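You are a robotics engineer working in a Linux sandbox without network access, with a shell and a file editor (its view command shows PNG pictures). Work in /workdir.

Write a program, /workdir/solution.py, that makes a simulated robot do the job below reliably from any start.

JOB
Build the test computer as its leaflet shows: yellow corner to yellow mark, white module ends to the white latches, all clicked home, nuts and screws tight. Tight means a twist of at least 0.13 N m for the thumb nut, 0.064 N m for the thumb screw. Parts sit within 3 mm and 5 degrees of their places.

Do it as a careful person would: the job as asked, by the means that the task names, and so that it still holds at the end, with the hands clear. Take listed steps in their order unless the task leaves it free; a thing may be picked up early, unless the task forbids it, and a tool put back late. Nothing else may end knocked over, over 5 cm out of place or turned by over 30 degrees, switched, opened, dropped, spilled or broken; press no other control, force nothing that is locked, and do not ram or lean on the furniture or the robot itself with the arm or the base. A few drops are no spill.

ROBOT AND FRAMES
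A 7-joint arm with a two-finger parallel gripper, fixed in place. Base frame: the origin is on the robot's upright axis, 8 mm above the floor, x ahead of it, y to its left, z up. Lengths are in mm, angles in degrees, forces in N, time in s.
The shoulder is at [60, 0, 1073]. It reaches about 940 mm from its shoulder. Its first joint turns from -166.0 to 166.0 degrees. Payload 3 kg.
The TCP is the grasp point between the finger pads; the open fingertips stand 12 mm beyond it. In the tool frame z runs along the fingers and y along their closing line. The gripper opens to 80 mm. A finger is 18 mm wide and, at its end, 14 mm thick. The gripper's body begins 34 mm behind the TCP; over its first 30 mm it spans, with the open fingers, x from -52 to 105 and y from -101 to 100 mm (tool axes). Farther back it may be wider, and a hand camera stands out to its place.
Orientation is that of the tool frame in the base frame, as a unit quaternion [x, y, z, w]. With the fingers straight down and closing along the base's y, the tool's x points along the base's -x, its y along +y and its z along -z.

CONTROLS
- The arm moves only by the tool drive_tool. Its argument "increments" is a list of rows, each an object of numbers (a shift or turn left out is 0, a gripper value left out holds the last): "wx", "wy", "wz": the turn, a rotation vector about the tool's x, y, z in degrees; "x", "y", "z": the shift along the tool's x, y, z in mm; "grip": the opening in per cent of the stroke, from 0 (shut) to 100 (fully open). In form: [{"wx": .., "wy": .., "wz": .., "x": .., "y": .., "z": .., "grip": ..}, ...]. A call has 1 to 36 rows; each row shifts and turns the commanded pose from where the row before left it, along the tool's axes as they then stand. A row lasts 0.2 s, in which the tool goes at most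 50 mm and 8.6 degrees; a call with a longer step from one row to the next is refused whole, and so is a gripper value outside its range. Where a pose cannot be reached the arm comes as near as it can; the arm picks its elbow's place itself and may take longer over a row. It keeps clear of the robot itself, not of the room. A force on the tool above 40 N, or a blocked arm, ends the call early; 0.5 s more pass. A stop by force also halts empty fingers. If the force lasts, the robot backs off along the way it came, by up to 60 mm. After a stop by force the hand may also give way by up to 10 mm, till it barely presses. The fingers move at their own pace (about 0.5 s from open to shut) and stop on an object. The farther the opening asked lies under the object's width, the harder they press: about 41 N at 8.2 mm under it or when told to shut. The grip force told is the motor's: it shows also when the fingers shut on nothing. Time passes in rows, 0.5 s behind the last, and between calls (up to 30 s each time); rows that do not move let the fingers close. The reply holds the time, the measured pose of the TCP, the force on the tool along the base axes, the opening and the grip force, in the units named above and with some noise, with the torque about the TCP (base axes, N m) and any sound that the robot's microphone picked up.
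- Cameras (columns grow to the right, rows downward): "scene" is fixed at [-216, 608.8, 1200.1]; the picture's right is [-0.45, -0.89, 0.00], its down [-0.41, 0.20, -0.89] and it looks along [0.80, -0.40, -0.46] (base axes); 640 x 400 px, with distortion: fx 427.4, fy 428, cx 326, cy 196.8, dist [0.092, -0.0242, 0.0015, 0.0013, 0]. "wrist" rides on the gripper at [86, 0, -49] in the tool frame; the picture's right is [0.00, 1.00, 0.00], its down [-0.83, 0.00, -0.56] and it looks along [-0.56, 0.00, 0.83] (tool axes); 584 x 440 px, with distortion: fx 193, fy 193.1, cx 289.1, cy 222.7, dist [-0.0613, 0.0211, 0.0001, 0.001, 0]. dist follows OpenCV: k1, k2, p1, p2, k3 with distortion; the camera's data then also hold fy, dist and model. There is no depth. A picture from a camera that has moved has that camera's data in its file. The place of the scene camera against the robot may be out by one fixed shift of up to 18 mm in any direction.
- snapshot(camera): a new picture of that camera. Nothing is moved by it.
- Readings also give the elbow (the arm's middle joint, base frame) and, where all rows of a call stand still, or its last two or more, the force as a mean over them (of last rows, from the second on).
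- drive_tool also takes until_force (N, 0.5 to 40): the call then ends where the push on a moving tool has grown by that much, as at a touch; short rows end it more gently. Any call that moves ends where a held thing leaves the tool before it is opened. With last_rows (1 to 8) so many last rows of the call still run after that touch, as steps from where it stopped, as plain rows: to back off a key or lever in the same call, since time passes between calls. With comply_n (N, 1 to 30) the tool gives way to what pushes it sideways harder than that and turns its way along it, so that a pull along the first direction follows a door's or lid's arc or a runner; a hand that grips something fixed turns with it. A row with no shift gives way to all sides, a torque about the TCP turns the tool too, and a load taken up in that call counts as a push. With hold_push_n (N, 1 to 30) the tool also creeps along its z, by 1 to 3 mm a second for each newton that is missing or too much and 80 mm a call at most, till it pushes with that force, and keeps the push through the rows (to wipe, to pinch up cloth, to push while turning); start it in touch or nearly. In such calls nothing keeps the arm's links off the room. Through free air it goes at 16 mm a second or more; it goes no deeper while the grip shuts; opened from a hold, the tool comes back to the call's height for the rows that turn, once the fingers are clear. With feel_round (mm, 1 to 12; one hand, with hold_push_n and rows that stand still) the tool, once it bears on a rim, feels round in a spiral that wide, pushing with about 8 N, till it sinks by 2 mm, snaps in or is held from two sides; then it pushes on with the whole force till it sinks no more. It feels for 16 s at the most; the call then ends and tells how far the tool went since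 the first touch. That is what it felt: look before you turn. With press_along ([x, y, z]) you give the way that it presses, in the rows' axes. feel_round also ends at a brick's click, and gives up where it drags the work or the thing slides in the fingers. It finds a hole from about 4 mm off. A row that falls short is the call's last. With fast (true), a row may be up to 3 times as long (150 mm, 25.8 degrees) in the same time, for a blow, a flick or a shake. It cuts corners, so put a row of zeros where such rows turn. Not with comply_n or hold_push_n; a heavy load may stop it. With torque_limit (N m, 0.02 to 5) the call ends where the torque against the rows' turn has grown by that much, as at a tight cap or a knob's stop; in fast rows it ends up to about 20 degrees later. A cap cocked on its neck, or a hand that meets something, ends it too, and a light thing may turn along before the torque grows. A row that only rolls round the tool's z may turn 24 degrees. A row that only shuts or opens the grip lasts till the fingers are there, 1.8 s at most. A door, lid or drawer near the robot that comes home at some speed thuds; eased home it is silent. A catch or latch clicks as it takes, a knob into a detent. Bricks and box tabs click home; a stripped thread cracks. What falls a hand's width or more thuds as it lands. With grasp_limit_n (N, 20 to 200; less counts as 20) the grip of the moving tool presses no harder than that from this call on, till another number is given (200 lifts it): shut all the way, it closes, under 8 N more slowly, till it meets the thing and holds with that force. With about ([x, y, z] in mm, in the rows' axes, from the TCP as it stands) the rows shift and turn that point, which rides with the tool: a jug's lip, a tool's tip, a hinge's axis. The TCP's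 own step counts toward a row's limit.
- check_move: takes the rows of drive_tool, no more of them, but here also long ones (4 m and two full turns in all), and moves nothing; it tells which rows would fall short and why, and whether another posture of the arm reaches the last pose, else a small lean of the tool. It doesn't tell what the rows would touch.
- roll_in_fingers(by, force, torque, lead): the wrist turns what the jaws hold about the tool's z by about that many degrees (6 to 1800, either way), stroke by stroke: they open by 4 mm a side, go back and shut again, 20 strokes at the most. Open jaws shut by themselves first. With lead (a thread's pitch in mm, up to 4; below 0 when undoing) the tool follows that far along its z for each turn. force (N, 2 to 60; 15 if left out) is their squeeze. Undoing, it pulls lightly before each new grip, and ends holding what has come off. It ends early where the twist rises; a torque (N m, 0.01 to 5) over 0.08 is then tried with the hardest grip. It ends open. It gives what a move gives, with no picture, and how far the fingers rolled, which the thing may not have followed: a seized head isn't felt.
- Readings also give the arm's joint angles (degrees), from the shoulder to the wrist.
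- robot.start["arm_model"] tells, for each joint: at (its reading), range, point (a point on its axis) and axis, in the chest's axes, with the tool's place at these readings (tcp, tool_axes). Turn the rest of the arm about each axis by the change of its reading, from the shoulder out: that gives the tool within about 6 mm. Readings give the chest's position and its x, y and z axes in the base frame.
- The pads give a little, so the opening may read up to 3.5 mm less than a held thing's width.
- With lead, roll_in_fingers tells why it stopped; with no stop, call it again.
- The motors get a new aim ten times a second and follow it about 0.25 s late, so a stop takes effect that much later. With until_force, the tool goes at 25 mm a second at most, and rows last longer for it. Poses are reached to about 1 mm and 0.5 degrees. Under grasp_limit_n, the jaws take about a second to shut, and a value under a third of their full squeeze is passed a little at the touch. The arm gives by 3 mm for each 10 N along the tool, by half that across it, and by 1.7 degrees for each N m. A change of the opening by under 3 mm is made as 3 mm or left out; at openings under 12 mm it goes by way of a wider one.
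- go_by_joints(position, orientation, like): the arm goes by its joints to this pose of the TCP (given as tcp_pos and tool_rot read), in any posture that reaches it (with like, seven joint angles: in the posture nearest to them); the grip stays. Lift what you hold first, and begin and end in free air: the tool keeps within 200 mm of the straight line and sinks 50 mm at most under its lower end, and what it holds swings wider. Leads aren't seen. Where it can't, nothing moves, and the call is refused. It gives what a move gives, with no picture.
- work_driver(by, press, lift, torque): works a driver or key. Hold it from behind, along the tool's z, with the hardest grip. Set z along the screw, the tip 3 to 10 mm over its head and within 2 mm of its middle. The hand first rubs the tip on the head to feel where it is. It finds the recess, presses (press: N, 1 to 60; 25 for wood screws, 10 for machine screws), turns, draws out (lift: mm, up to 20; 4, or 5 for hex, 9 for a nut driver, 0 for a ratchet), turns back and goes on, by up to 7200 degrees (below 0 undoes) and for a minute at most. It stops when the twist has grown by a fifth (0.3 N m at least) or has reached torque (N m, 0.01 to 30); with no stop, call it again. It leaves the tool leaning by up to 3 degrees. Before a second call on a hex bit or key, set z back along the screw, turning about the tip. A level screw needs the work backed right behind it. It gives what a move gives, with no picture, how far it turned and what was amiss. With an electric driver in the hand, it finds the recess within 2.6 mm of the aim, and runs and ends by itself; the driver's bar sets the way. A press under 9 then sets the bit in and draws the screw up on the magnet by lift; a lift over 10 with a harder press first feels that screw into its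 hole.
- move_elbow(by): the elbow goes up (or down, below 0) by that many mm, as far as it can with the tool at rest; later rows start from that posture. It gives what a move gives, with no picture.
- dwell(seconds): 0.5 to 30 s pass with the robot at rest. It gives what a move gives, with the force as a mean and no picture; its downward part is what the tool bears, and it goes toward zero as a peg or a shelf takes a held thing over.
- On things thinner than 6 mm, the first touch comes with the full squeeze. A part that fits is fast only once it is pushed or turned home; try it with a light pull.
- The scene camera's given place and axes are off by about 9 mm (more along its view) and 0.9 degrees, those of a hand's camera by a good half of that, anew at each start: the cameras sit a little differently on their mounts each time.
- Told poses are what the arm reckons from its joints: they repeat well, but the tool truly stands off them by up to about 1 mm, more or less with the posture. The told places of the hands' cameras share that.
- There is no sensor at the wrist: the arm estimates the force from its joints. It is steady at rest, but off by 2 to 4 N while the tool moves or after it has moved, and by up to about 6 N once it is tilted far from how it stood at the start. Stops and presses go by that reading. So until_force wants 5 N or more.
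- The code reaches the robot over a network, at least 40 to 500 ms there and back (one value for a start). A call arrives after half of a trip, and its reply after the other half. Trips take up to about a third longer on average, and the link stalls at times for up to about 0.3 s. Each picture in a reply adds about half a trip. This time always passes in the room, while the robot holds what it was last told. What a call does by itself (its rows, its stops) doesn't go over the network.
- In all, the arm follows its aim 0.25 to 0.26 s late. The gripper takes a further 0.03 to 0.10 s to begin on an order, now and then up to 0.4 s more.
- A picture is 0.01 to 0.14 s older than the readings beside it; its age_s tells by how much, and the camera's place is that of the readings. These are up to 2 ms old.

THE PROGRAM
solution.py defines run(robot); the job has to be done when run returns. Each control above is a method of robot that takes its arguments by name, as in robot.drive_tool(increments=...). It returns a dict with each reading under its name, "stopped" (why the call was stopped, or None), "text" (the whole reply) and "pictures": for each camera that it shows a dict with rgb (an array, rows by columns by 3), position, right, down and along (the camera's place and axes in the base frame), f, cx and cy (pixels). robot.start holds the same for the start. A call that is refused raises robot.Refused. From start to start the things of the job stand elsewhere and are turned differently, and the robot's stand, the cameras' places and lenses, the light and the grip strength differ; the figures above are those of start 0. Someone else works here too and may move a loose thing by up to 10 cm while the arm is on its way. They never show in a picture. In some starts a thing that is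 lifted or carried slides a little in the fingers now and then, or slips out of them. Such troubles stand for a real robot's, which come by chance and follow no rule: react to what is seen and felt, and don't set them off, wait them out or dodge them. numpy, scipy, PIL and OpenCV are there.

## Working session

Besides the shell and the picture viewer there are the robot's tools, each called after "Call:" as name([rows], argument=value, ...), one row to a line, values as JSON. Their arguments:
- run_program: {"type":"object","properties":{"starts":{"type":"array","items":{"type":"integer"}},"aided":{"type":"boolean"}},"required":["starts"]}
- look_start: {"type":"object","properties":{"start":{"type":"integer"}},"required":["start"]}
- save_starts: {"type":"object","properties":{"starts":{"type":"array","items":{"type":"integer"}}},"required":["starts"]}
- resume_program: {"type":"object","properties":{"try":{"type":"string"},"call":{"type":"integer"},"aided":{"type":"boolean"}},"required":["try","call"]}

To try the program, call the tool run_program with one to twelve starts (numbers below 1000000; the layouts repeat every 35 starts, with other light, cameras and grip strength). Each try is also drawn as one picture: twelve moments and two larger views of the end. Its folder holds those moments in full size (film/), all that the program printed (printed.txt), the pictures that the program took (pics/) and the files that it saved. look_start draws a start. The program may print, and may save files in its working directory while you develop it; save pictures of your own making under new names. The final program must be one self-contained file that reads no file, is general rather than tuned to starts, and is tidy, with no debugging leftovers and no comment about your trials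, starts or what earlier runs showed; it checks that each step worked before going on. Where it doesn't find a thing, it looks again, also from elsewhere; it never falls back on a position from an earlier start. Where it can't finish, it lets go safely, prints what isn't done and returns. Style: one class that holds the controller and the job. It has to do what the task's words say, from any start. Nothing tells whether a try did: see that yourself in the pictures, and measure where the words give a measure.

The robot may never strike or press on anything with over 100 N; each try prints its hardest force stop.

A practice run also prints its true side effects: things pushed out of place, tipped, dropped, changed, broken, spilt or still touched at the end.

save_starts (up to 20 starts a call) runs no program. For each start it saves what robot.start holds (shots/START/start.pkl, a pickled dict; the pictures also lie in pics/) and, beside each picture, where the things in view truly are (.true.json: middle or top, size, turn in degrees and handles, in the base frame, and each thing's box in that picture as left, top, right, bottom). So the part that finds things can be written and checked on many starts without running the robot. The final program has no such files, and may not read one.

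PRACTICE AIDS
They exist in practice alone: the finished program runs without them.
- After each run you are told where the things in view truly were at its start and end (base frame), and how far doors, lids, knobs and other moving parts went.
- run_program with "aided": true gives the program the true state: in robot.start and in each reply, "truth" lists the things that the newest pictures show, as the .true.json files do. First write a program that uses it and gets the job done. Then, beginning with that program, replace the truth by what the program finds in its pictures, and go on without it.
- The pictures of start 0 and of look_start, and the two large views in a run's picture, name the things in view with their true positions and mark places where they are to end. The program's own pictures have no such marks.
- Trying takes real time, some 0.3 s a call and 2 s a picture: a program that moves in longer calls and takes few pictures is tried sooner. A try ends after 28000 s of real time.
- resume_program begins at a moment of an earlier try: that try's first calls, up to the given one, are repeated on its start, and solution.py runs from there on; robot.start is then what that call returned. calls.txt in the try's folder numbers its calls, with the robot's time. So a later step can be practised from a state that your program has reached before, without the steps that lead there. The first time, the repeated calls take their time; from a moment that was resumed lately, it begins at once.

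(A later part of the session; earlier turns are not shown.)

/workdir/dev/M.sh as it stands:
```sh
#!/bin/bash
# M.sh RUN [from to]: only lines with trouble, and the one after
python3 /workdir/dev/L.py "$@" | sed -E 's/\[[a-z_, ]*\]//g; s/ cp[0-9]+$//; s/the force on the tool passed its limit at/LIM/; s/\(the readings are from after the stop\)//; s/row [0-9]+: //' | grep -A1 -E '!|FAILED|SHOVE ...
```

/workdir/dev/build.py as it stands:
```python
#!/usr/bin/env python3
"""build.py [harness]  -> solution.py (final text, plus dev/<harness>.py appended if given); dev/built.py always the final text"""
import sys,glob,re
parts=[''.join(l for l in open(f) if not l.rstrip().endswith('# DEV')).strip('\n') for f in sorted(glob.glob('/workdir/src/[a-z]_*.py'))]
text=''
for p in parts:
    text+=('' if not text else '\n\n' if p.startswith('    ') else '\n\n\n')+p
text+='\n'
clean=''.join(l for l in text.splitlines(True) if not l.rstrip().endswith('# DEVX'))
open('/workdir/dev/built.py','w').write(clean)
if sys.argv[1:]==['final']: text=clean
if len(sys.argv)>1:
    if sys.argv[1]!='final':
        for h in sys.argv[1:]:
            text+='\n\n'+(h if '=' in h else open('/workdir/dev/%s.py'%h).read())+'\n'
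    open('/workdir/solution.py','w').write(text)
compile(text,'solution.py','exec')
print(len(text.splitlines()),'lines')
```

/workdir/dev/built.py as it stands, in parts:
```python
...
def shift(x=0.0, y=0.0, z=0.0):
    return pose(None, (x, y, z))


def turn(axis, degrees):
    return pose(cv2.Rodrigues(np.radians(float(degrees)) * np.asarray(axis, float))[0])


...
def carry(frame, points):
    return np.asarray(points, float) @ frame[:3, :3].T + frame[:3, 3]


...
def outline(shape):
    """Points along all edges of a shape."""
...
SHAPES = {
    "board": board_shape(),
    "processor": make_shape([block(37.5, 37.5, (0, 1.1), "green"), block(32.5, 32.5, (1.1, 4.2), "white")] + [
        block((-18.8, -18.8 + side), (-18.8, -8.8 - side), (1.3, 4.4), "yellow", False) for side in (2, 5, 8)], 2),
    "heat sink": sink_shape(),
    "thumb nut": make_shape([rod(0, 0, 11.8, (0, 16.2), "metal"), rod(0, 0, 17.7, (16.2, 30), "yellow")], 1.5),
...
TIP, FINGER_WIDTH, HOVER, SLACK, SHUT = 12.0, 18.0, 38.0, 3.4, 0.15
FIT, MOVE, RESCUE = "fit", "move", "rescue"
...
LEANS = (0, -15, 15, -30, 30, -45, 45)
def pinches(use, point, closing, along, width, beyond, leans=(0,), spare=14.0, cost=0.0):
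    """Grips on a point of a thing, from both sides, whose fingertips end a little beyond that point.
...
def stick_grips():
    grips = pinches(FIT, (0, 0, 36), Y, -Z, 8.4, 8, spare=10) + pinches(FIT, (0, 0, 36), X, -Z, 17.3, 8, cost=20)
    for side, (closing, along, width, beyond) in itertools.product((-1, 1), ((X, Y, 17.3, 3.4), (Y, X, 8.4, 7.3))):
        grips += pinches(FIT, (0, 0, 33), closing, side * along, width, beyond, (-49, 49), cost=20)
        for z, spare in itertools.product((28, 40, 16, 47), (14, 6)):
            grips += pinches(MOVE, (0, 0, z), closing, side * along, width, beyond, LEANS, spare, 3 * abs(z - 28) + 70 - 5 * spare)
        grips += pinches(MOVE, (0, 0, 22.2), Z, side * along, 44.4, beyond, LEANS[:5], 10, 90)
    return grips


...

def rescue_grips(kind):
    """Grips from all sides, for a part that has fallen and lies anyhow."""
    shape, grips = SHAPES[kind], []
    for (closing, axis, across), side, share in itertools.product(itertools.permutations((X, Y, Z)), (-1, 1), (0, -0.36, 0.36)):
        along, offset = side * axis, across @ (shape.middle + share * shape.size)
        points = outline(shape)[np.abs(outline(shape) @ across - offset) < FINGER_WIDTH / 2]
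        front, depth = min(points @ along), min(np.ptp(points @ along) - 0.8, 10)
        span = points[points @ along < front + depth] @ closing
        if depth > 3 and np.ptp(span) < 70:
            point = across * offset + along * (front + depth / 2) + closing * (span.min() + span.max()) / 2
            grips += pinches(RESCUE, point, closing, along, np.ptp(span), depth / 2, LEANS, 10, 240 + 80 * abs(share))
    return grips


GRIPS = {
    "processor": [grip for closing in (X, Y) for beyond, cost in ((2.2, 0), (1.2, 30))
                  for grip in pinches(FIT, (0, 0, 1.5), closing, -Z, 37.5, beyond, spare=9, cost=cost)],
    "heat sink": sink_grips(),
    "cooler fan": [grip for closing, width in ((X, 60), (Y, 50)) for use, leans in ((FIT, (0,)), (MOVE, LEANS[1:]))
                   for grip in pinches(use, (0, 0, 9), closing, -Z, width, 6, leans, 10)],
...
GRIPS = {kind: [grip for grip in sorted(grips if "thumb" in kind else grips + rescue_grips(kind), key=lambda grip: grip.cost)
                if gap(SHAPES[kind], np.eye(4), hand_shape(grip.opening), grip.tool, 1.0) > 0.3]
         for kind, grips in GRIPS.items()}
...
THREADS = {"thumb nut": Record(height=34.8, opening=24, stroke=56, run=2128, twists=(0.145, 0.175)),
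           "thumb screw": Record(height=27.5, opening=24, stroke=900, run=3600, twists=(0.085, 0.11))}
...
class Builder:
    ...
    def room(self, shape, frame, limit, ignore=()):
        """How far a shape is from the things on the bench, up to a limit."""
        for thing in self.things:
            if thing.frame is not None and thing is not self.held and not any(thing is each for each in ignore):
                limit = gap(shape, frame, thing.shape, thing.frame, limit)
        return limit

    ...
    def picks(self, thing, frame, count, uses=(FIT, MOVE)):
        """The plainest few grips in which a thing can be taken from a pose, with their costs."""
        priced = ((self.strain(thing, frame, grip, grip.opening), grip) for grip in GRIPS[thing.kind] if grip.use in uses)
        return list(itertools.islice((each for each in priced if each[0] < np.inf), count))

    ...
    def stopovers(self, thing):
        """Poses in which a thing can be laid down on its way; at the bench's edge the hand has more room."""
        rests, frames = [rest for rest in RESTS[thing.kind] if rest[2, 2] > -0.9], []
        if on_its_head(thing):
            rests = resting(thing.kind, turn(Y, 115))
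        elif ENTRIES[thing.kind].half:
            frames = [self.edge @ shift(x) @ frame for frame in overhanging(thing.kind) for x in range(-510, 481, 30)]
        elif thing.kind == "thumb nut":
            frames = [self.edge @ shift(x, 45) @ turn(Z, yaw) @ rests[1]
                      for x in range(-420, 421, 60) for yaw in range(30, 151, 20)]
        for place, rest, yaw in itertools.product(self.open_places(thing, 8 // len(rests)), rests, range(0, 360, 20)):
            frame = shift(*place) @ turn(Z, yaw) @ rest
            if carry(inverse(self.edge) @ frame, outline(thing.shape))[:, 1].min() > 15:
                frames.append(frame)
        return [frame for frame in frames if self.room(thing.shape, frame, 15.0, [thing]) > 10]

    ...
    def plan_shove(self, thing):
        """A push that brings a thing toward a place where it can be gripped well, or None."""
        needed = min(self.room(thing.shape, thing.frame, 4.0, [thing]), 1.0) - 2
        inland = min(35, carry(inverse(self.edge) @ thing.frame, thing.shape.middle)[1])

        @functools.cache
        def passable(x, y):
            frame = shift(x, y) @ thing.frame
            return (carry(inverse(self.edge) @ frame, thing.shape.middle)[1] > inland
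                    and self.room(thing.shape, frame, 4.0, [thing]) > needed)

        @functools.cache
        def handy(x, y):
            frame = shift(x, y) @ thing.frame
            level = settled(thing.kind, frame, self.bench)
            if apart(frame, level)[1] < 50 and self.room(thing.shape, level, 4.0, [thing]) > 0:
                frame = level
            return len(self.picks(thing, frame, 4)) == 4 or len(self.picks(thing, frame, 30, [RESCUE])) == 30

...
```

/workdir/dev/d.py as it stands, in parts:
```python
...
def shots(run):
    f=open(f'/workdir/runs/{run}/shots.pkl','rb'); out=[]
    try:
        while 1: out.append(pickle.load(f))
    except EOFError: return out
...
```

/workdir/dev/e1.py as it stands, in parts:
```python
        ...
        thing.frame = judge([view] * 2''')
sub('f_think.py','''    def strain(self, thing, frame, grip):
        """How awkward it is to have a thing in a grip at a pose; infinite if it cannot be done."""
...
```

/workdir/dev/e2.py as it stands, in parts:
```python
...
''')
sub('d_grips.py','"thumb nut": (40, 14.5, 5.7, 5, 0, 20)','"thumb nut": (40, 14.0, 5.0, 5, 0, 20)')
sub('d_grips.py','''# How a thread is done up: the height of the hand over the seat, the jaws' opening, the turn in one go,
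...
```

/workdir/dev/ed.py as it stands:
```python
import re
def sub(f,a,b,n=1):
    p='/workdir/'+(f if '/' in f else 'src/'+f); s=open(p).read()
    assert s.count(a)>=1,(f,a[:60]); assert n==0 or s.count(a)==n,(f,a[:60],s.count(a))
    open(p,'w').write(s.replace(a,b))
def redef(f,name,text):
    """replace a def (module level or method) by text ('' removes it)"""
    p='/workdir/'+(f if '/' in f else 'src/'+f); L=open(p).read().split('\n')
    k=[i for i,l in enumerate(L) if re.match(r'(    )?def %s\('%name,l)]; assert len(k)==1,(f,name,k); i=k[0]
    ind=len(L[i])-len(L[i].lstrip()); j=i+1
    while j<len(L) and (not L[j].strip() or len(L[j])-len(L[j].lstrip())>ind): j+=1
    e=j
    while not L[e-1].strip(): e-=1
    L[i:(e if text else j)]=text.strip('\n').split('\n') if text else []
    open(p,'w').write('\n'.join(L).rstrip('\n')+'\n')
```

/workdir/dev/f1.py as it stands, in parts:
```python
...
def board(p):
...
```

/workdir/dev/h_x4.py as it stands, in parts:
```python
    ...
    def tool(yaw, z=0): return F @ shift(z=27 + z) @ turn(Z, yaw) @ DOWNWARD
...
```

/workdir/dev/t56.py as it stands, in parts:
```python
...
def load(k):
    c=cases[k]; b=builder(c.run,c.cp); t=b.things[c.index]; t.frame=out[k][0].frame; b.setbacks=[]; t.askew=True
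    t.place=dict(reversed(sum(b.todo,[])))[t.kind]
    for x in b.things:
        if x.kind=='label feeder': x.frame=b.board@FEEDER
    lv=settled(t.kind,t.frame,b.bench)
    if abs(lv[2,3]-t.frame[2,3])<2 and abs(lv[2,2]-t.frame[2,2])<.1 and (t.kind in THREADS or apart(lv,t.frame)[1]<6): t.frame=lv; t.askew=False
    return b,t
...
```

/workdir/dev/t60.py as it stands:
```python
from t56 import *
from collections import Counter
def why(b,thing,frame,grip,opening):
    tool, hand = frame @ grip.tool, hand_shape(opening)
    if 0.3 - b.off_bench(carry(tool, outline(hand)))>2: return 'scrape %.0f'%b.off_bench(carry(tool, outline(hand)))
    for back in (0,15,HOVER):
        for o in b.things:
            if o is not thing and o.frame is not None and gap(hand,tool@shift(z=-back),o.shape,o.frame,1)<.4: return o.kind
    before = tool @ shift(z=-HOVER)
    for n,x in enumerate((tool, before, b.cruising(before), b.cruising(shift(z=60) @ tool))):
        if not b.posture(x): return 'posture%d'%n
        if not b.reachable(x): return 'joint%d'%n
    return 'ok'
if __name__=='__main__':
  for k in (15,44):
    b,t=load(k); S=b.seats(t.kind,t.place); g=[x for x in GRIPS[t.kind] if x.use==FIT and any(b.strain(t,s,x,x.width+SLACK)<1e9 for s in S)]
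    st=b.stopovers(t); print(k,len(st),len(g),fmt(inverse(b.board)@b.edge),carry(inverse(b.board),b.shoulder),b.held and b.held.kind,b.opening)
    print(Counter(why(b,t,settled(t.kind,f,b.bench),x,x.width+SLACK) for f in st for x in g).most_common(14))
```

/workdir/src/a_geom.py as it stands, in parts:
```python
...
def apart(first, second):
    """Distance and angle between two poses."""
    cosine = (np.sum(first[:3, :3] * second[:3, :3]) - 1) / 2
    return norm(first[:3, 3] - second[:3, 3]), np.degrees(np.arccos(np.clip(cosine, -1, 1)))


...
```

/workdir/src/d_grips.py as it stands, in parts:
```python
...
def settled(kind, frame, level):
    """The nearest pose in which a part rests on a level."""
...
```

View /workdir/v/a.png

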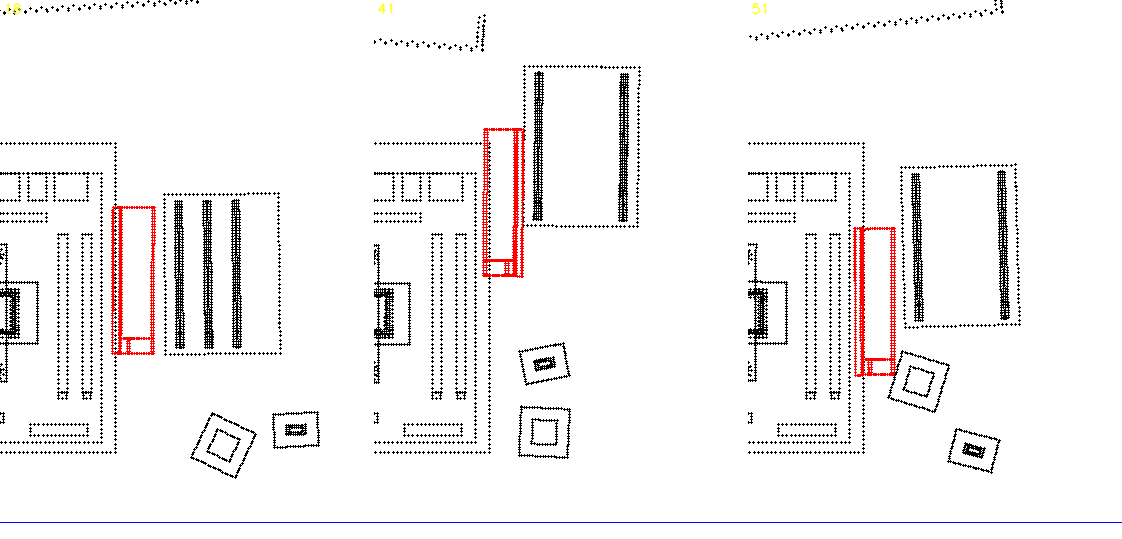

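```bash
cd /workdir/dev; cat > e4.py <<'E'
from ed import *
redef('d_grips.py','rescue_grips','''
def rescue_grips(kind):
    """Grips from all sides, also askew, for a part that has fallen and lies anyhow."""
    shape, grips = SHAPES[kind], []
    for (closing, axis, across), side, share, skew in itertools.product(
            itertools.permutations((X, Y, Z)), (-1, 1), (0, -0.36, 0.36), (0, -16, 16, -30, 30)):
        closing, along = carry(turn(across, skew), [closing, side * axis])
        offset = across @ (shape.middle + share * shape.size)
        points = outline(shape)[np.abs(outline(shape) @ across - offset) < FINGER_WIDTH / 2]
        front, length = min(points @ along), np.ptp(points @ along)
        depth = length - 0.8 if length < (25 if skew else 10) else 10
        span = points[points @ along < front + depth] @ closing
        if depth > 3 and np.ptp(span) < 70 and abs(skew) * length < 750 and (across @ shape.size > 45 or not share):
            point = across * offset + along * (front + depth / 2) + closing * (span.min() + span.max()) / 2
            grips += pinches(RESCUE, point, closing, along, np.ptp(span), depth / 2, LEANS, 10,
                             240 + 80 * abs(share) + 4 * abs(skew))
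    return grips
''')
sub('d_grips.py','''        grips += pinches(FIT, (0, 0, 33), closing, side * along, width, beyond, (-49, 49), cost=20)
''','''        grips += pinches(FIT, (0, 0, 33), closing, side * along, width, beyond, (-49, 49, -68, 68), cost=20)
''')
sub('f_think.py','''        elif thing.kind == "thumb nut":
            frames = [self.edge @ shift(x, 45) @ turn(Z, yaw) @ rests[1]
                      for x in range(-420, 421, 60) for yaw in range(30, 151, 20)]
''','''        elif thing.kind in ("thumb nut", "boot stick"):
            inland, rest = (45, turn(Z, 90) @ rests[1]) if thing.kind in THREADS else (32, rests[0])
            frames = [self.edge @ shift(x, inland) @ turn(Z, yaw) @ rest for x in range(-420, 421, 60) for yaw in range(-60, 61, 20)]
''')
sub('f_think.py','len(self.picks(thing, frame, 30, [RESCUE])) == 30','len(self.picks(thing, frame, enough, [RESCUE])) == enough')
sub('f_think.py','''        inland = min(35,''','''        enough = len(self.picks(thing, thing.frame, 100, [RESCUE])) + 6
        inland = min(35,''')
E
python3 e4.py; python3 build.py; export OMP_NUM_THREADS=1 OPENBLAS_NUM_THREADS=1; time python3 -c "
from built import *
print({k:(len(v),sum(g.use==RESCUE for g in v)) for k,v in GRIPS.items()})
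for g in GRIPS['boot stick']:
    if g.use==FIT and g.tool[2,2]<-.9: print(g.width,g.tool[:3,3].round(1),g.tool[:3,2].round(2))"
(timeout 560 python3 t56.py 13 50 18 41 1 > o1.txt 2>&1 & timeout 560 python3 t56.py 51 58 44 21 31 > o2.txt 2>&1; wait); cat o1.txt o2.txt | grep -v '^$'
```

```text
2344 lines
{'processor': (624, 616), 'heat sink': (778, 452), 'cooler fan': (700, 672), 'memory module': (710, 608), 'boot stick': (1140, 616), 'thumb nut': (678, 0), 'thumb screw': (678, 0), 'sound card': (757, 360), 'network card': (852, 451), 'graphics card': (679, 291)}
8.4 [ 0.  0. 40.] [ 0.  0. -1.]
8.4 [ 0.  0. 40.] [ 0.  0. -1.]
17.3 [ 0.  0. 40.] [ 0.  0. -1.]
17.3 [ 0.  0. 40.] [ 0.  0. -1.]
17.3 [ 0.   9.4 37.2] [ 0.   -0.37 -0.93]
17.3 [ 0.   9.4 37.2] [ 0.   -0.37 -0.93]
8.4 [ 5.5  0.  33.2] [-0.37  0.   -0.93]
8.4 [ 5.5  0.  33.2] [-0.37  0.   -0.93]
17.3 [ 0.  -9.4 37.2] [ 0.    0.37 -0.93]
17.3 [ 0.  -9.4 37.2] [ 0.    0.37 -0.93]
8.4 [-5.5  0.  33.2] [ 0.37  0.   -0.93]
8.4 [-5.5  0.  33.2] [ 0.37  0.   -0.93]
 13 processor (0, 3) RESCUE 999 rescue w 38 [  0.   -2.1 -11.4] ypr [90. 45. -0.] -> [ 200.7 -155.6   -5.3] ypr [ 20.   0. -60.] 0 0s
 50 cooler fan (0, 39) RESCUE 787 rescue w 50 [34.8  0.   5.7] ypr [180.  45.   0.] -> [ 361.9 -148.1   -0.5] ypr [-70. -45.   0.] 1 1s
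 18 memory module (0, 0) shove (85, array([  0., -46.]), False) 0 0 73s
 41 memory module (0, 0) shove (74, array([  0., -46.]), False) 0 0 55s
 1 boot stick (0, 0) shove (127, array([-12., -44.]), False) 1 1 43s
 51 memory module (0, 0) shove None 0 0 0s
 58 memory module (0, 0) shove (72, array([  0., -46.]), True) 1 1 61s
44 M305  | 
 21 memory module (0, 0) shove (89, array([ 40., -23.]), False) 0 0 35s
 31 processor (0, 1) RESCUE 685 rescue w 38 [ 2.6  0.  14.7] ypr [  0. -15. 180.] -> [345.  -59.8 -21.6] ypr [39.4  0.  -0. ] 0 1s
real	0m4.673s
user	0m4.590s
sys	0m0.080s
```

```bash
cd /workdir/dev; sed -i 's/across @ shape.size > 45 or not share/across @ shape.size > 35 or not share/' ../src/d_grips.py; python3 build.py; cat > t62.py <<'E'
from t60 import *
b,t=load(51); w=b.board[:3,1]
for d in (80,120,160):
    F=shift(*w*d)@t.frame; print(d,b.room(t.shape,F,4.,[t]),len(b.picks(t,F,50,[RESCUE])),Counter(why(b,t,F,g,g.opening)[:6] for g in GRIPS[t.kind]).most_common(8))
    lv=settled(t.kind,F,b.bench); print(apart(F,lv),b.room(t.shape,lv,4.,[t]))
print([(round(g.cost),round(g.width),why(b,t,F,g,g.opening),round((F@g.tool)[2,1],2)) for g in GRIPS[t.kind] if (F@g.tool)[2,2]<-.97])
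E
python3 t62.py 2>&1 | cut -c1-900
```

```text
2344 lines
80 0.9445522129086683 5 [('scrape', 859), ('board', 10), ('ok', 5), ('postur', 2), ('memory', 1), ('module', 1)]
(np.float64(15.624954507276007), np.float64(25.74593912595623)) -3.9749010967659064
120 0.9456600698100672 0 [('scrape', 859), ('leafle', 10), ('board', 9)]
(np.float64(15.624777440380885), np.float64(25.74593912595623)) -3.9750794679992136
160 0.9467679267114661 0 [('scrape', 859), ('leafle', 10), ('board', 9)]
(np.float64(15.624600373515444), np.float64(25.74593912595623)) -3.9752578392325173
[(304, 38, 'scrape -3', np.float64(-0.17)), (304, 38, 'scrape -3', np.float64(0.17)), (333, 38, 'scrape -4', np.float64(-0.17)), (333, 38, 'scrape -4', np.float64(0.17)), (333, 38, 'scrape -3', np.float64(-0.17)), (333, 38, 'scrape -3', np.float64(0.17)), (360, 35, 'scrape -4', np.float64(0.07)), (360, 35, 'scrape -4', np.float64(-0.07)), (389, 35, 'scrape -4', np.float64(0.07)), (389, 35, 'scrape -4', np.float64(-0.07)), (389, 35, 'scrape -3', np.float64(0.07)), (389, 35, 'scrape -3', np.float64(-0.07))]
```

```bash
cd /workdir/dev; cat > e4.py <<'E'
from ed import *
redef('d_grips.py','rescue_grips','''
def rescue_grips(kind):
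    """Grips from all sides, also shallow and askew, for a part that has fallen and lies anyhow."""
    shape, grips = SHAPES[kind], []
    for (closing, axis, across), side, share, skew, short in itertools.product(
            itertools.permutations((X, Y, Z)), (-1, 1), (0, -0.36, 0.36), (0, -16, 16, -30, 30), (0.8, 3.4)):
        closing, along = carry(turn(across, skew), [closing, side * axis])
        offset = across @ (shape.middle + share * shape.size)
        points = outline(shape)[np.abs(outline(shape) @ across - offset) < FINGER_WIDTH / 2]
        front, length = min(points @ along), np.ptp(points @ along)
        depth = (length if length < (25 if skew else 10) else 10) - short
        span = points[points @ along < front + depth] @ closing
        if depth > 2.4 and np.ptp(span) < 70 and abs(skew) * length < 750 and (across @ shape.size > 35 or not share):
            point = across * offset + along * (front + depth / 2) + closing * (span.min() + span.max()) / 2
            grips += pinches(RESCUE, point, closing, along, np.ptp(span), depth / 2, LEANS, 9,
                             220 + 80 * abs(share) + 4 * abs(skew) + 25 * short)
    return grips
''')
sub('f_think.py','100, [RESCUE])) + 6','100, [RESCUE])) + 4')
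E
python3 e4.py; python3 build.py; export OMP_NUM_THREADS=1 OPENBLAS_NUM_THREADS=1; /usr/bin/env bash -c 'time python3 -c "
from built import *
import resource; print(resource.getrusage(0).ru_maxrss//1024)"'
(timeout 560 python3 t56.py $(seq 0 2 68 | grep -vx -e 18 -e 58) > o1.txt 2>&1 & timeout 560 python3 t56.py $(seq 3 2 68 | grep -vx -e 21 -e 41) > o2.txt 2>&1; wait); cat o1.txt o2.txt | grep -v '^$'
```

```text
2344 lines
105
2 M290  | 4 M308  | 6 F96  | 8 M392  | 12 M243  | 
 14 graphics card (28, 29) RESCUE 280 move w 56 [ 5. 54. 35.] ypr [-90.   0.  90.] -> [-433.4 -133.9    6.7] ypr [-143.  -75.   90.] 4 3s
 16 network card (30, 99) RESCUE 107 move w 46 [ 6.9 55.9 30. ] ypr [-75.   0.  90.] -> [-519.3 -151.7  -17.6] ypr [117.7 -86.4  89.4] 7 2s
22 M156  | 24 M169  | 26 F30  | 30 F41  | 34 M463  | 36 M140  | 38 M183  | 42 M494  | 44 M305  | 46 M499  | 48 M138  | 
 50 cooler fan (0, 99) RESCUE 754 rescue w 50 [35.6  0.   5.7] ypr [180.  45.   0.] -> [ 361.9 -148.1   -0.5] ypr [-70. -45.   0.] 2 2s
52 M284  | 54 M283  | 62 M140  | 64 F30  | 66 M570  | 68 M180  | 5 F208  | 9 F33  | 11 M545  | 
 13 processor (0, 7) RESCUE 997 rescue w 38 [  0.   -2.1 -11.4] ypr [90. 45. -0.] -> [ 200.7 -155.6   -5.3] ypr [ 20.   0. -60.] 1 1s
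 15 network card (30, 99) RESCUE 60 move w 53 [ 8.8 20.  26.4] ypr [-90.   0.  90.] -> [-448.5 -175.3  -17.6] ypr [-143.1  -86.4   90.2] 7 2s
17 M295  | 23 F35  | 29 M286  | 
 31 processor (0, 3) RESCUE 609 rescue w 38 [15.6  0.  15.6] ypr [180. -45. 180.] -> [ 329.9 -134.8  -21.6] ypr [119.4   0.    0. ] 0 1s
33 F30  | 35 M172  | 37 M128  | 39 F65  | 43 M475  | 49 M181  | 
 51 memory module (0, 0) shove (121, array([ 0., 46.]), False) 0 0 43s
53 M501  | 55 M193  | 59 M547  | 61 F78  | 63 M187  | 65 M594  | 67 M139  | 
real	0m7.958s
user	0m7.841s
sys	0m0.108s
```

```bash
cd /workdir; cp -r src bak/src_039; python3 dev/build.py h_base h_full
```

```text
2413 lines
```

Call:
run_program(starts=[61,63,64,66,67,68,69,109], aided=true)

```text
start 61: the program ran to its end; ended at 3009 s after 1394 calls; force stops 0; side effects: none; picture: runs/039_start61/film.png
truly, at the start (base frame, mm): processor middle [595.0, -75.0, 755.0], turned -64.0 degrees; heat sink middle [910.0, -39.0, 760.0], turned 39.0 degrees; thumb nut middle [456.0, 39.0, 748.0], turned 38.0 degrees; thumb nut middle [509.0, -30.0, 748.0], turned -1.0 degrees; cooler fan middle [645.0, -151.0, 747.0], turned -167.0 degrees; long memory module middle [708.0, 20.0, 764.0], turned -63.0 degrees; long memory module middle [720.0, -4.0, 764.0], turned -63.0 degrees; long memory module middle [732.0, -27.0, 764.0], turned -63.0 degrees; long memory module middle [744.0, -50.0, 764.0], turned -63.0 degrees; graphics card middle [517.0, 480.0, 780.0], turned -56.0 degrees; network card middle [501.0, 523.0, 780.0], turned -56.0 degrees; sound card middle [467.0, 335.0, 757.0], turned -48.0 degrees; thumb screw middle [311.0, 275.0, 746.0], turned -57.0 degrees; thumb screw middle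 [271.0, 366.0, 746.0], turned 16.0 degrees; thumb screw middle [395.0, 151.0, 746.0], turned -78.0 degrees; boot stick middle [745.0, -140.0, 767.0], turned -36.0 degrees
truly, at the end (base frame, mm): heat sink middle [587.0, 142.0, 790.0], turned -56.0 degrees; thumb nut middle [545.0, 112.0, 791.0], turned -138.0 degrees; thumb nut middle [631.0, 170.0, 791.0], turned 147.0 degrees; cooler fan middle [587.0, 142.0, 813.0], turned 124.0 degrees; long memory module middle [622.0, 90.0, 784.0], turned -56.0 degrees; long memory module middle [553.0, 193.0, 784.0], turned -56.0 degrees; long memory module middle [541.0, 211.0, 783.0], turned -56.0 degrees; long memory module middle [635.0, 72.0, 783.0], turned -56.0 degrees; graphics card middle [577.0, 273.0, 799.0], turned -56.0 degrees; network card middle [565.0, 310.0, 799.0], turned -56.0 degrees; sound card middle [538.0, 341.0, 799.0], turned -56.0 degrees; thumb screw middle [596.0, 380.0, 838.0], turned -29.0 degrees; thumb screw middle [619.0, 346.0, 838.0], turned -50.0 degrees; thumb screw middle [641.0, 313.0, 838.0], turned -41.0 degrees; boot stick middle [509.0, 89.0, 789.0], turned -56.0 degrees; mainboard test frame middle [569.0, 195.0, 786.0], turned -56.0 degrees

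start 63: the program ran to its end; ended at 2821 s after 1167 calls; force stops 0; side effects: none; picture: runs/039_start63/film.png
truly, at the start (base frame, mm): processor middle [527.0, 21.0, 760.0], turned -75.0 degrees; heat sink middle [819.0, -37.0, 765.0], turned 123.0 degrees; thumb nut middle [598.0, 57.0, 754.0], turned 13.0 degrees; thumb nut middle [622.0, 17.0, 754.0], turned -149.0 degrees; cooler fan middle [685.0, -139.0, 753.0], turned 90.0 degrees; long memory module middle [712.0, 140.0, 770.0], turned -59.0 degrees; long memory module middle [726.0, 118.0, 770.0], turned -59.0 degrees; long memory module middle [739.0, 95.0, 770.0], turned -59.0 degrees; long memory module middle [753.0, 73.0, 770.0], turned -59.0 degrees; graphics card middle [406.0, 488.0, 763.0], turned -54.0 degrees; network card middle [362.0, 559.0, 785.0], turned -54.0 degrees; sound card middle [331.0, 592.0, 785.0], turned -54.0 degrees; thumb screw middle [379.0, 149.0, 752.0], turned -25.0 degrees; thumb screw middle [508.0, 617.0, 752.0], turned 5.0 degrees; thumb screw middle [195.0, 496.0, 752.0], turned -57.0 degrees; boot stick middle [628.0, -67.0, 772.0], turned -75.0 degrees
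truly, at the end (base frame, mm): heat sink middle [535.0, 219.0, 795.0], turned -56.0 degrees; thumb nut middle [491.0, 191.0, 796.0], turned -150.0 degrees; thumb nut middle [578.0, 248.0, 796.0], turned 54.0 degrees; cooler fan middle [535.0, 219.0, 818.0], turned -56.0 degrees; long memory module middle [500.0, 271.0, 789.0], turned -56.0 degrees; long memory module middle [569.0, 168.0, 789.0], turned -56.0 degrees; long memory module middle [581.0, 149.0, 789.0], turned -56.0 degrees; long memory module middle [488.0, 289.0, 789.0], turned -56.0 degrees; graphics card middle [524.0, 351.0, 804.0], turned -56.0 degrees; network card middle [513.0, 388.0, 804.0], turned -57.0 degrees; sound card middle [486.0, 419.0, 804.0], turned -57.0 degrees; thumb screw middle [589.0, 391.0, 843.0], turned -16.0 degrees; thumb screw middle [567.0, 424.0, 843.0], turned -53.0 degrees; thumb screw middle [545.0, 458.0, 844.0], turned -9.0 degrees; boot stick middle [455.0, 167.0, 794.0], turned -56.0 degrees; mainboard test frame middle [516.0, 273.0, 791.0], turned -56.0 degrees
truly, parts that move: mailer right inner wall turns from 90 (shut) to 0 (open) degrees: -0 at the start, -0 to -0 on the way, -0 at the end

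start 64: the program ran to its end; ended at 3764 s after 4744 calls; force stops 0; side effects: none; picture: runs/039_start64/film.png
truly, at the start (base frame, mm): processor middle [673.0, 116.0, 765.0], turned -20.0 degrees; heat sink middle [867.0, 106.0, 770.0], turned -51.0 degrees; thumb nut middle [821.0, -86.0, 759.0], turned -1.0 degrees; thumb nut middle [776.0, -47.0, 759.0], turned -10.0 degrees; cooler fan middle [730.0, 38.0, 758.0], turned 165.0 degrees; long memory module middle [733.0, 233.0, 775.0], turned -36.0 degrees; long memory module middle [754.0, 218.0, 775.0], turned -36.0 degrees; long memory module middle [775.0, 203.0, 775.0], turned -36.0 degrees; long memory module middle [796.0, 187.0, 775.0], turned -36.0 degrees; graphics card middle [406.0, 611.0, 761.0], turned 111.0 degrees; network card middle [290.0, 356.0, 756.0], turned -126.0 degrees; sound card middle [101.0, 343.0, 756.0], turned 135.0 degrees; thumb screw middle [232.0, 244.0, 757.0], turned -119.0 degrees; thumb screw middle [366.0, 148.0, 757.0], turned -6.0 degrees; thumb screw middle [252.0, 421.0, 757.0], turned -55.0 degrees; boot stick middle [591.0, -16.0, 777.0], turned -19.0 degrees
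truly, at the end (base frame, mm): heat sink middle [516.0, 231.0, 800.0], turned 142.0 degrees; thumb nut middle [485.0, 190.0, 802.0], turned -97.0 degrees; thumb nut middle [549.0, 272.0, 801.0], turned 138.0 degrees; cooler fan middle [516.0, 231.0, 824.0], turned 142.0 degrees; long memory module middle [450.0, 283.0, 794.0], turned -38.0 degrees; long memory module middle [566.0, 193.0, 794.0], turned -38.0 degrees; long memory module middle [468.0, 270.0, 794.0], turned -38.0 degrees; long memory module middle [583.0, 180.0, 794.0], turned -38.0 degrees; graphics card middle [465.0, 353.0, 809.0], turned -38.0 degrees; network card middle [443.0, 385.0, 809.0], turned -38.0 degrees; sound card middle [408.0, 405.0, 809.0], turned -38.0 degrees; thumb screw middle [451.0, 460.0, 853.0], turned -9.0 degrees; thumb screw middle [90.0, 382.0, 757.0], turned -130.0 degrees; thumb screw middle [8.0, 424.0, 757.0], turned 12.0 degrees; boot stick middle [591.0, -16.0, 777.0], turned -19.0 degrees; pink screw stand middle [199.0, 384.0, 755.0], turned -38.0 degrees
truly, parts that move: mailer right inner wall turns from 90 (shut) to 0 (open) degrees: -0 at the start, -0 to -0 on the way, -0 at the end; mailer right front ear turns from 90 (shut) to 0 (open) degrees: -0 at the start, -0 to -0 on the way, -0 at the end; mailer right wall top turns from 90 (shut) to 0 (open) degrees: -0 at the start, -0 to -0 on the way, -0 at the end
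Not finished (too many tries; last mishap: a pose is out of reach). Still to be fitted: thumb screw, thumb screw, thumb screw, boot stick.

start 66: the program ran to its end; ended at 2559 s after 1160 calls; force stops 0; side effects: none; picture: runs/039_start66/film.png
truly, at the start (base frame, mm): processor middle [495.0, 244.0, 761.0], turned -8.0 degrees; heat sink middle [757.0, 334.0, 767.0], turned -19.0 degrees; thumb nut middle [664.0, 487.0, 755.0], turned -88.0 degrees; thumb nut middle [700.0, 115.0, 755.0], turned -2.0 degrees; cooler fan middle [648.0, 190.0, 754.0], turned -19.0 degrees; long memory module middle [563.0, 364.0, 771.0], turned -33.0 degrees; long memory module middle [585.0, 350.0, 771.0], turned -33.0 degrees; long memory module middle [607.0, 335.0, 771.0], turned -33.0 degrees; long memory module middle [629.0, 321.0, 771.0], turned -33.0 degrees; graphics card middle [215.0, 645.0, 787.0], turned -31.0 degrees; network card middle [182.0, 678.0, 787.0], turned -31.0 degrees; sound card middle [94.0, 666.0, 760.0], turned 149.0 degrees; thumb screw middle [4.0, 473.0, 753.0], turned 40.0 degrees; thumb screw middle [107.0, 375.0, 753.0], turned -73.0 degrees; thumb screw middle [173.0, 764.0, 753.0], turned 41.0 degrees; boot stick middle [499.0, 154.0, 774.0], turned -34.0 degrees
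truly, at the end (base frame, mm): heat sink middle [388.0, 402.0, 796.0], turned 147.0 degrees; thumb nut middle [360.0, 359.0, 798.0], turned -139.0 degrees; thumb nut middle [416.0, 446.0, 798.0], turned -150.0 degrees; cooler fan middle [388.0, 402.0, 820.0], turned 148.0 degrees; long memory module middle [317.0, 448.0, 790.0], turned -33.0 degrees; long memory module middle [458.0, 357.0, 790.0], turned -33.0 degrees; long memory module middle [440.0, 369.0, 790.0], turned -33.0 degrees; long memory module middle [335.0, 436.0, 790.0], turned -33.0 degrees; graphics card middle [325.0, 519.0, 806.0], turned -33.0 degrees; network card middle [299.0, 549.0, 806.0], turned -32.0 degrees; sound card middle [263.0, 566.0, 806.0], turned -32.0 degrees; thumb screw middle [301.0, 625.0, 845.0], turned 8.0 degrees; thumb screw middle [334.0, 603.0, 845.0], turned 5.0 degrees; thumb screw middle [368.0, 582.0, 845.0], turned 87.0 degrees; boot stick middle [336.0, 323.0, 795.0], turned -32.0 degrees; mainboard test frame middle [349.0, 444.0, 792.0], turned -33.0 degrees

start 67: the program ran to its end; ended at 3256 s after 1258 calls; force stops 0; side effects: none; picture: runs/039_start67/film.png
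truly, at the start (base frame, mm): processor middle [617.0, 289.0, 746.0], turned -16.0 degrees; heat sink middle [820.0, 427.0, 752.0], turned -124.0 degrees; thumb nut middle [723.0, 191.0, 740.0], turned 107.0 degrees; thumb nut middle [547.0, 259.0, 740.0], turned -33.0 degrees; cooler fan middle [744.0, 370.0, 739.0], turned 152.0 degrees; long memory module middle [616.0, 463.0, 756.0], turned -25.0 degrees; long memory module middle [639.0, 452.0, 756.0], turned -25.0 degrees; long memory module middle [663.0, 441.0, 756.0], turned -25.0 degrees; long memory module middle [687.0, 430.0, 756.0], turned -25.0 degrees; graphics card middle [257.0, 716.0, 772.0], turned -15.0 degrees; network card middle [135.0, 742.0, 745.0], turned 148.0 degrees; sound card middle [177.0, 744.0, 771.0], turned -15.0 degrees; thumb screw middle [147.0, 627.0, 738.0], turned -142.0 degrees; thumb screw middle [196.0, 411.0, 738.0], turned -13.0 degrees; thumb screw middle [78.0, 480.0, 738.0], turned 74.0 degrees; boot stick middle [626.0, 189.0, 758.0], turned -1.0 degrees
truly, at the end (base frame, mm): heat sink middle [436.0, 450.0, 781.0], turned -30.0 degrees; thumb nut middle [461.0, 495.0, 783.0], turned -167.0 degrees; thumb nut middle [409.0, 405.0, 783.0], turned -167.0 degrees; cooler fan middle [436.0, 450.0, 805.0], turned 150.0 degrees; long memory module middle [508.0, 408.0, 775.0], turned -30.0 degrees; long memory module middle [488.0, 418.0, 775.0], turned -30.0 degrees; long memory module middle [381.0, 481.0, 775.0], turned -30.0 degrees; long memory module middle [362.0, 492.0, 775.0], turned -30.0 degrees; graphics card middle [367.0, 564.0, 791.0], turned -30.0 degrees; network card middle [340.0, 592.0, 790.0], turned -30.0 degrees; sound card middle [303.0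, 608.0, 790.0], turned -30.0 degrees; thumb screw middle [373.0, 648.0, 830.0], turned -128.0 degrees; thumb screw middle [407.0, 628.0, 830.0], turned -21.0 degrees; thumb screw middle [338.0, 668.0, 830.0], turned 3.0 degrees; boot stick middle [388.0, 368.0, 780.0], turned 150.0 degrees; mainboard test frame middle [394.0, 490.0, 777.0], turned -30.0 degrees

start 68: the program crashed; ended at 2100 s after 1015 calls; force stops 0; side effects: none; picture: runs/039_start68/film.png
truly, at the start (base frame, mm): processor middle [575.0, -31.0, 760.0], turned -75.0 degrees; heat sink middle [853.0, -57.0, 765.0], turned 142.0 degrees; thumb nut middle [418.0, 130.0, 753.0], turned 32.0 degrees; thumb nut middle [689.0, -251.0, 753.0], turned -42.0 degrees; cooler fan middle [754.0, -163.0, 752.0], turned -23.0 degrees; long memory module middle [722.0, 64.0, 769.0], turned -47.0 degrees; long memory module middle [739.0, 45.0, 769.0], turned -47.0 degrees; long memory module middle [757.0, 26.0, 769.0], turned -47.0 degrees; long memory module middle [775.0, 7.0, 769.0], turned -47.0 degrees; graphics card middle [250.0, 540.0, 755.0], turned 83.0 degrees; network card middle [480.0, 555.0, 785.0], turned -37.0 degrees; sound card middle [441.0, 578.0, 785.0], turned -37.0 degrees; thumb screw middle [361.0, 462.0, 751.0], turned 146.0 degrees; thumb screw middle [317.0, 308.0, 751.0], turned -167.0 degrees; thumb screw middle [245.0, 390.0, 751.0], turned 172.0 degrees; boot stick middle [600.0, -106.0, 772.0], turned -33.0 degrees
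truly, at the end (base frame, mm): heat sink middle [576.0, 178.0, 795.0], turned -56.0 degrees; thumb nut middle [532.0, 150.0, 796.0], turned 74.0 degrees; cooler fan middle [576.0, 178.0, 818.0], turned -56.0 degrees; long memory module middle [610.0, 128.0, 789.0], turned -56.0 degrees; long memory module middle [622.0, 109.0, 788.0], turned -56.0 degrees; long memory module middle [541.0, 230.0, 789.0], turned -56.0 degrees; long memory module middle [528.0, 248.0, 788.0], turned -56.0 degrees; graphics card middle [564.0, 310.0, 804.0], turned -56.0 degrees; network card middle [551.0, 348.0, 804.0], turned -56.0 degrees; sound card middle [525.0, 378.0, 804.0], turned -56.0 degrees; thumb screw middle [336.0, 280.0, 751.0], turned -37.0 degrees; boot stick middle [600.0, -106.0, 772.0], turned -33.0 degrees; pink screw stand middle [320.0, 421.0, 750.0], turned -56.0 degrees; mainboard test frame middle [556.0, 232.0, 791.0], turned -56.0 degrees; card holder middle [467.0, 534.0, 754.0], turned -37.0 degrees; label feeder middle [347.0, 658.0, 782.0], turned -56.0 degrees
truly, parts that move: mailer right inner wall turns from 90 (shut) to 0 (open) degrees: -0 at the start, -0 to -0 on the way, -0 at the end
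Traceback (most recent call last):
  File "solution.py", line 2412, in run
    b = begin(robot); b.build(); say('END', b.todo)
                      ~~~~~~~^^
  File "solution.py", line 2335, in build
    self.fit_parts(step)
    ~~~~~~~~~~~~~~^^^^^^
  File "solution.py", line 2299, in fit_parts
    self.carry_out(move, views)
    ~~~~~~~~~~~~~~^^^^^^^^^^^^^
  File "solution.py", line 2271, in carry_out
    self.pick(thing, move.grip, views)
    ~~~~~~~~~^^^^^^^^^^^^^^^^^^^^^^^^^
  File "solution.py", line 1974, in pick
    self.misses += [carry(thing.frame, thing.shape.middle)] * (self.opening <= SHUT and thing.merit < 1)
                   ~~~~~~~~~~~~~~~~~~~~~~~~~~~~~~~~~~~~~~~~~^~~~~~~~~~~~~~~~~~~~~~~~~~~~~~~~~~~~~~~~~~~~
TypeError: can't multiply sequence by non-int of type 'numpy.bool'

start 69: the program ran to its end; ended at 3087 s after 1540 calls; force stops 0; side effects: none; picture: runs/039_start69/film.png
truly, at the start (base frame, mm): processor middle [616.0, 176.0, 761.0], turned -32.0 degrees; heat sink middle [851.0, 223.0, 767.0], turned -6.0 degrees; thumb nut middle [335.0, 290.0, 755.0], turned -113.0 degrees; thumb nut middle [720.0, 173.0, 755.0], turned -77.0 degrees; cooler fan middle [824.0, 70.0, 754.0], turned -142.0 degrees; long memory module middle [702.0, 347.0, 771.0], turned -39.0 degrees; long memory module middle [723.0, 331.0, 771.0], turned -39.0 degrees; long memory module middle [743.0, 315.0, 771.0], turned -39.0 degrees; long memory module middle [763.0, 299.0, 771.0], turned -39.0 degrees; graphics card middle [307.0, 617.0, 787.0], turned -58.0 degrees; network card middle [292.0, 661.0, 787.0], turned -58.0 degrees; sound card middle [264.0, 696.0, 787.0], turned -58.0 degrees; thumb screw middle [521.0, 719.0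, 753.0], turned -132.0 degrees; thumb screw middle [175.0, 457.0, 753.0], turned 120.0 degrees; thumb screw middle [570.0, 568.0, 753.0], turned -82.0 degrees; boot stick middle [641.0, 60.0, 774.0], turned -30.0 degrees
truly, at the end (base frame, mm): heat sink middle [513.0, 358.0, 796.0], turned 140.0 degrees; thumb nut middle [478.0, 319.0, 798.0], turned 110.0 degrees; thumb nut middle [545.0, 399.0, 798.0], turned 70.0 degrees; cooler fan middle [513.0, 358.0, 820.0], turned -40.0 degrees; long memory module middle [559.0, 319.0, 790.0], turned -40.0 degrees; long memory module middle [464.0, 398.0, 790.0], turned -40.0 degrees; long memory module middle [448.0, 413.0, 790.0], turned -40.0 degrees; long memory module middle [576.0, 305.0, 790.0], turned -40.0 degrees; graphics card middle [465.0, 482.0, 806.0], turned -40.0 degrees; network card middle [443.0, 515.0, 806.0], turned -40.0 degrees; sound card middle [409.0, 537.0, 806.0], turned -40.0 degrees; thumb screw middle [521.0, 719.0, 753.0], turned -132.0 degrees; thumb screw middle [454.0, 590.0, 845.0], turned -3.0 degrees; thumb screw middle [490.0, 601.0, 753.0], turned 125.0 degrees; boot stick middle [641.0, 60.0, 774.0], turned -30.0 degrees; mainboard test frame middle [479.0, 405.0, 792.0], turned -40.0 degrees
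Not finished (the thumb screw cannot be reached). Still to be fitted: thumb screw, thumb screw, boot stick.

start 109: the program crashed; ended at 2107 s after 1056 calls; force stops 0; side effects: pc memory is still touched; picture: runs/039_start109/film.png
truly, at the start (base frame, mm): processor middle [458.0, 265.0, 755.0], turned -4.0 degrees; heat sink middle [668.0, 411.0, 761.0], turned -105.0 degrees; thumb nut middle [510.0, 324.0, 749.0], turned 105.0 degrees; thumb nut middle [687.0, 249.0, 749.0], turned -154.0 degrees; cooler fan middle [611.0, 329.0, 748.0], turned -35.0 degrees; long memory module middle [487.0, 487.0, 765.0], turned -7.0 degrees; long memory module middle [513.0, 484.0, 765.0], turned -7.0 degrees; long memory module middle [539.0, 481.0, 765.0], turned -7.0 degrees; long memory module middle [565.0, 478.0, 765.0], turned -7.0 degrees; graphics card middle [37.0, 589.0, 781.0], turned -13.0 degrees; network card middle [83.0, 561.0, 752.0], turned -13.0 degrees; sound card middle [-49.0, 615.0, 781.0], turned -13.0 degrees; thumb screw middle [336.0, 662.0, 747.0], turned 105.0 degrees; thumb screw middle [162.0, 312.0, 747.0], turned 71.0 degrees; thumb screw middle [-137.0, 519.0, 747.0], turned 138.0 degrees; boot stick middle [570.0, 245.0, 767.0], turned 4.0 degrees
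truly, at the end (base frame, mm): heat sink middle [313.0, 439.0, 790.0], turned -13.0 degrees; thumb nut middle [300.0, 388.0, 792.0], turned -162.0 degrees; thumb nut middle [323.0, 490.0, 792.0], turned 96.0 degrees; cooler fan middle [313.0, 439.0, 814.0], turned 167.0 degrees; long memory module middle [251.0, 453.0, 784.0], turned -13.0 degrees; long memory module middle [516.0, 483.0, 766.0], turned -7.0 degrees; long memory module middle [538.0, 480.0, 765.0], turned -7.0 degrees; long memory module middle [499.0, 484.0, 765.0], turned -7.0 degrees; graphics card middle [37.0, 589.0, 781.0], turned -13.0 degrees; network card middle [83.0, 561.0, 752.0], turned -13.0 degrees; sound card middle [-49.0, 615.0, 781.0], turned -13.0 degrees; thumb screw middle [336.0, 662.0, 747.0], turned 105.0 degrees; thumb screw middle [162.0, 312.0, 747.0], turned 71.0 degrees; thumb screw middle [-137.0, 519.0, 747.0], turned 138.0 degrees; boot stick middle [570.0, 245.0, 767.0], turned 4.0 degrees; memory holder middle [526.0, 481.0, 747.0], turned -7.0 degrees
Traceback (most recent call last):
  File "solution.py", line 2412, in run
    b = begin(robot); b.build(); say('END', b.todo)
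                      ~~~~~~~^^
  File "solution.py", line 2335, in build
    self.fit_parts(step)
    ~~~~~~~~~~~~~~^^^^^^
  File "solution.py", line 2299, in fit_parts
    self.carry_out(move, views)
    ~~~~~~~~~~~~~~^^^^^^^^^^^^^
  File "solution.py", line 2271, in carry_out
    self.pick(thing, move.grip, views)
    ~~~~~~~~~^^^^^^^^^^^^^^^^^^^^^^^^^
  File "solution.py", line 1974, in pick
    self.misses += [carry(thing.frame, thing.shape.middle)] * (self.opening <= SHUT and thing.merit < 1)
                   ~~~~~~~~~~~~~~~~~~~~~~~~~~~~~~~~~~~~~~~~~^~~~~~~~~~~~~~~~~~~~~~~~~~~~~~~~~~~~~~~~~~~~
TypeError: can't multiply sequence by non-int of type 'numpy.bool'
```

```bash
cd /workdir/dev; for s in 61 63 66 67 68 109; do echo "== $s"; W=230 ./M.sh 039_start$s | head -24; done
```

```text
== 61
== 63
1027:screw1.45@38,-167,-14 MOVE225(-8,-2,12;104,0,90)->291,-141 h1.79 c24.0/25.0 1040:! the arm fell short 
1048:SHORT 4 row 3, 4 (joint 1, 3, 7 at its end (1 is at the shoulder); short by 12.0 mm and 1.0 degrees; an 1049:SHORT 3 row 3 (row 3: joint 3, 7 at its end (1 is at the shoulder); short by 14.0 mm and 1.0 degrees; another  1050:
== 66
== 67
== 68
306:nut1.73@6,-148,-14 MOVE182(-4,0,23;0,90,0)->384,-121 h2.11 c16.4/17.6 <thud> 320:! the held thing left the tool
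331:nut1.53@371,-116,-13 FIT84(-7,0,25;180,41,180)->55,47 h1.94 c16.4/17.7 <thud, thud> 341:! the held thing left the tool
351:nut1.69@415,-117,-14 360:nut1.37@415,-117,-14 MOVE150(-7,0,26;180,64,180)->360,-150 h1.44 c16.4/17.6
389:nut1.47@360,-149,-23 FIT30(0,0,30;60,0,180)->55,47 h1.76 c16.4/17.7 <thud> 399:! the held thing left the tool
409:nut1.2@282,-72,-23 418:nut1.65@282,-72,-23 FIT41(0,0,30;-150,0,-180)->55,47 h1.79 c16.8/17.7 441:p2e(0.2,0.1,3.9) 532:BOARD MOVED [-0.5 -0.7 0. ] ypr [-0.1 -0. 0. ] I1.71(0.4,-0.0,-1.0)z-0.7
== 109
107:sink1.7@408,47,-22 FIT42(0,0,31;180,0,180)->55,-5 h0.0 110:! the sink is not where it was 
121:sink0.0@410,42,-22 184:sink0.33@59,-278,39 191:SHORT 7 row 7 (the arm would meet the robot's body; short by 12.0 mm and 2.0 degrees; another posture o 193:SHORT 3 row 3 (row 3: the arm would meet the robot's body; short by 12.
758:mod0.75@293,89,-16 FIT30(0,0,42;-90,0,180)->-7,-5 h4.9 c5.4/6 768:! the held thing left the tool
778:mod3.31@247,92,-22 787:mod2.38@222,95,-10 FIT34(0,0,42;-90,0,180)->-7,-5 h3.48 791:! the force on the tool changed by as much as was asked
802:mod0.88@267,86,-16 FIT30(0,0,42;-90,0,180)->-7,-5 h5.07 806:! the force on the tool changed by as much as was asked
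817:mod1.13@216,80,-16 FIT30(0,0,42;-90,0,180)->-7,-5 h3.42 c5.4/6 827:SLID-0.5,0.3,0.4 <snap> 846:p0e(-0.4,-0.5,-1.8) I3.73(0.3,-0.6,0.2)z-0.1
867:mod0.0@None 885:mod2.59@235,95,-13 FIT84(0,0,42;-90,0,180)->117,-5 h1.78 889:! the force on the tool changed by as much as was asked
900:mod1.34@267,85,-16 FIT60(0,0,42;90,0,180)->117,-5 h3.54 905:! the force on the tool changed by as much as was asked
916:mod2.12@236,95,-14 FIT95(0,0,42;90,0,180)->117,-5 h2.14 920:! the force on the tool changed by as much as was asked
1051:mod2.75@213,94,-9 RESCUE757(-12,54,35;164,45,-180)->428,91 h3.41 c0.0/32.6
```

```bash
cd /workdir/dev; python3 L.py 039_start109 700 1100 | sed -E 's/\[[a-z_, ]*\]//g' | cut -c1-200 | head -40; python3 - <<'E'
from d import *
print([s['n'] for s in shots('039_start109') if 745<s['n']<900])
E
```

```text
700:SHORT 15 row 13 (row 13: joint 3, 7 at its end (1 is at the shoulder); short by 20.0 mm and 2.0 degrees; anoth 702:SHORT 5 row 3 (row 3: joint 3, 7 at its end (1 is at the shoulder); short by 20.0
758:mod0.75@293,89,-16 FIT30(0,0,42;-90,0,180)->-7,-5 h4.9 c5.4/6 768:! row 5: the held thing left the tool cp769
778:mod3.31@247,92,-22 787:mod2.38@222,95,-10 FIT34(0,0,42;-90,0,180)->-7,-5 h3.48 791:! row 9: the force on the tool changed by as much as was asked cp793
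802:mod0.88@267,86,-16 FIT30(0,0,42;-90,0,180)->-7,-5 h5.07 806:! row 10: the force on the tool changed by as much as was asked cp808
817:mod1.13@216,80,-16 FIT30(0,0,42;-90,0,180)->-7,-5 h3.42 c5.4/6 827:SLID-0.5,0.3,0.4 <snap> 846:p0e(-0.4,-0.5,-1.8) I3.73(0.3,-0.6,0.2)z-0.1 cp858
867:mod0.0@None 885:mod2.59@235,95,-13 FIT84(0,0,42;-90,0,180)->117,-5 h1.78 889:! row 6: the force on the tool changed by as much as was asked cp891
900:mod1.34@267,85,-16 FIT60(0,0,42;90,0,180)->117,-5 h3.54 905:! row 8: the force on the tool changed by as much as was asked cp907
916:mod2.12@236,95,-14 FIT95(0,0,42;90,0,180)->117,-5 h2.14 920:! row 8: the force on the tool changed by as much as was asked cp922
1051:mod2.75@213,94,-9 RESCUE757(-12,54,35;164,45,-180)->428,91 h3.41 c0.0/32.6
[748, 752, 755, 758, 761, 766, 772, 775, 778, 781, 784, 787, 790, 796, 799, 802, 805, 811, 814, 817, 820, 827, 830, 831, 834, 835, 851, 854, 857, 861, 864, 867, 870, 873, 876, 879, 882, 885, 888, 894, 897]
```

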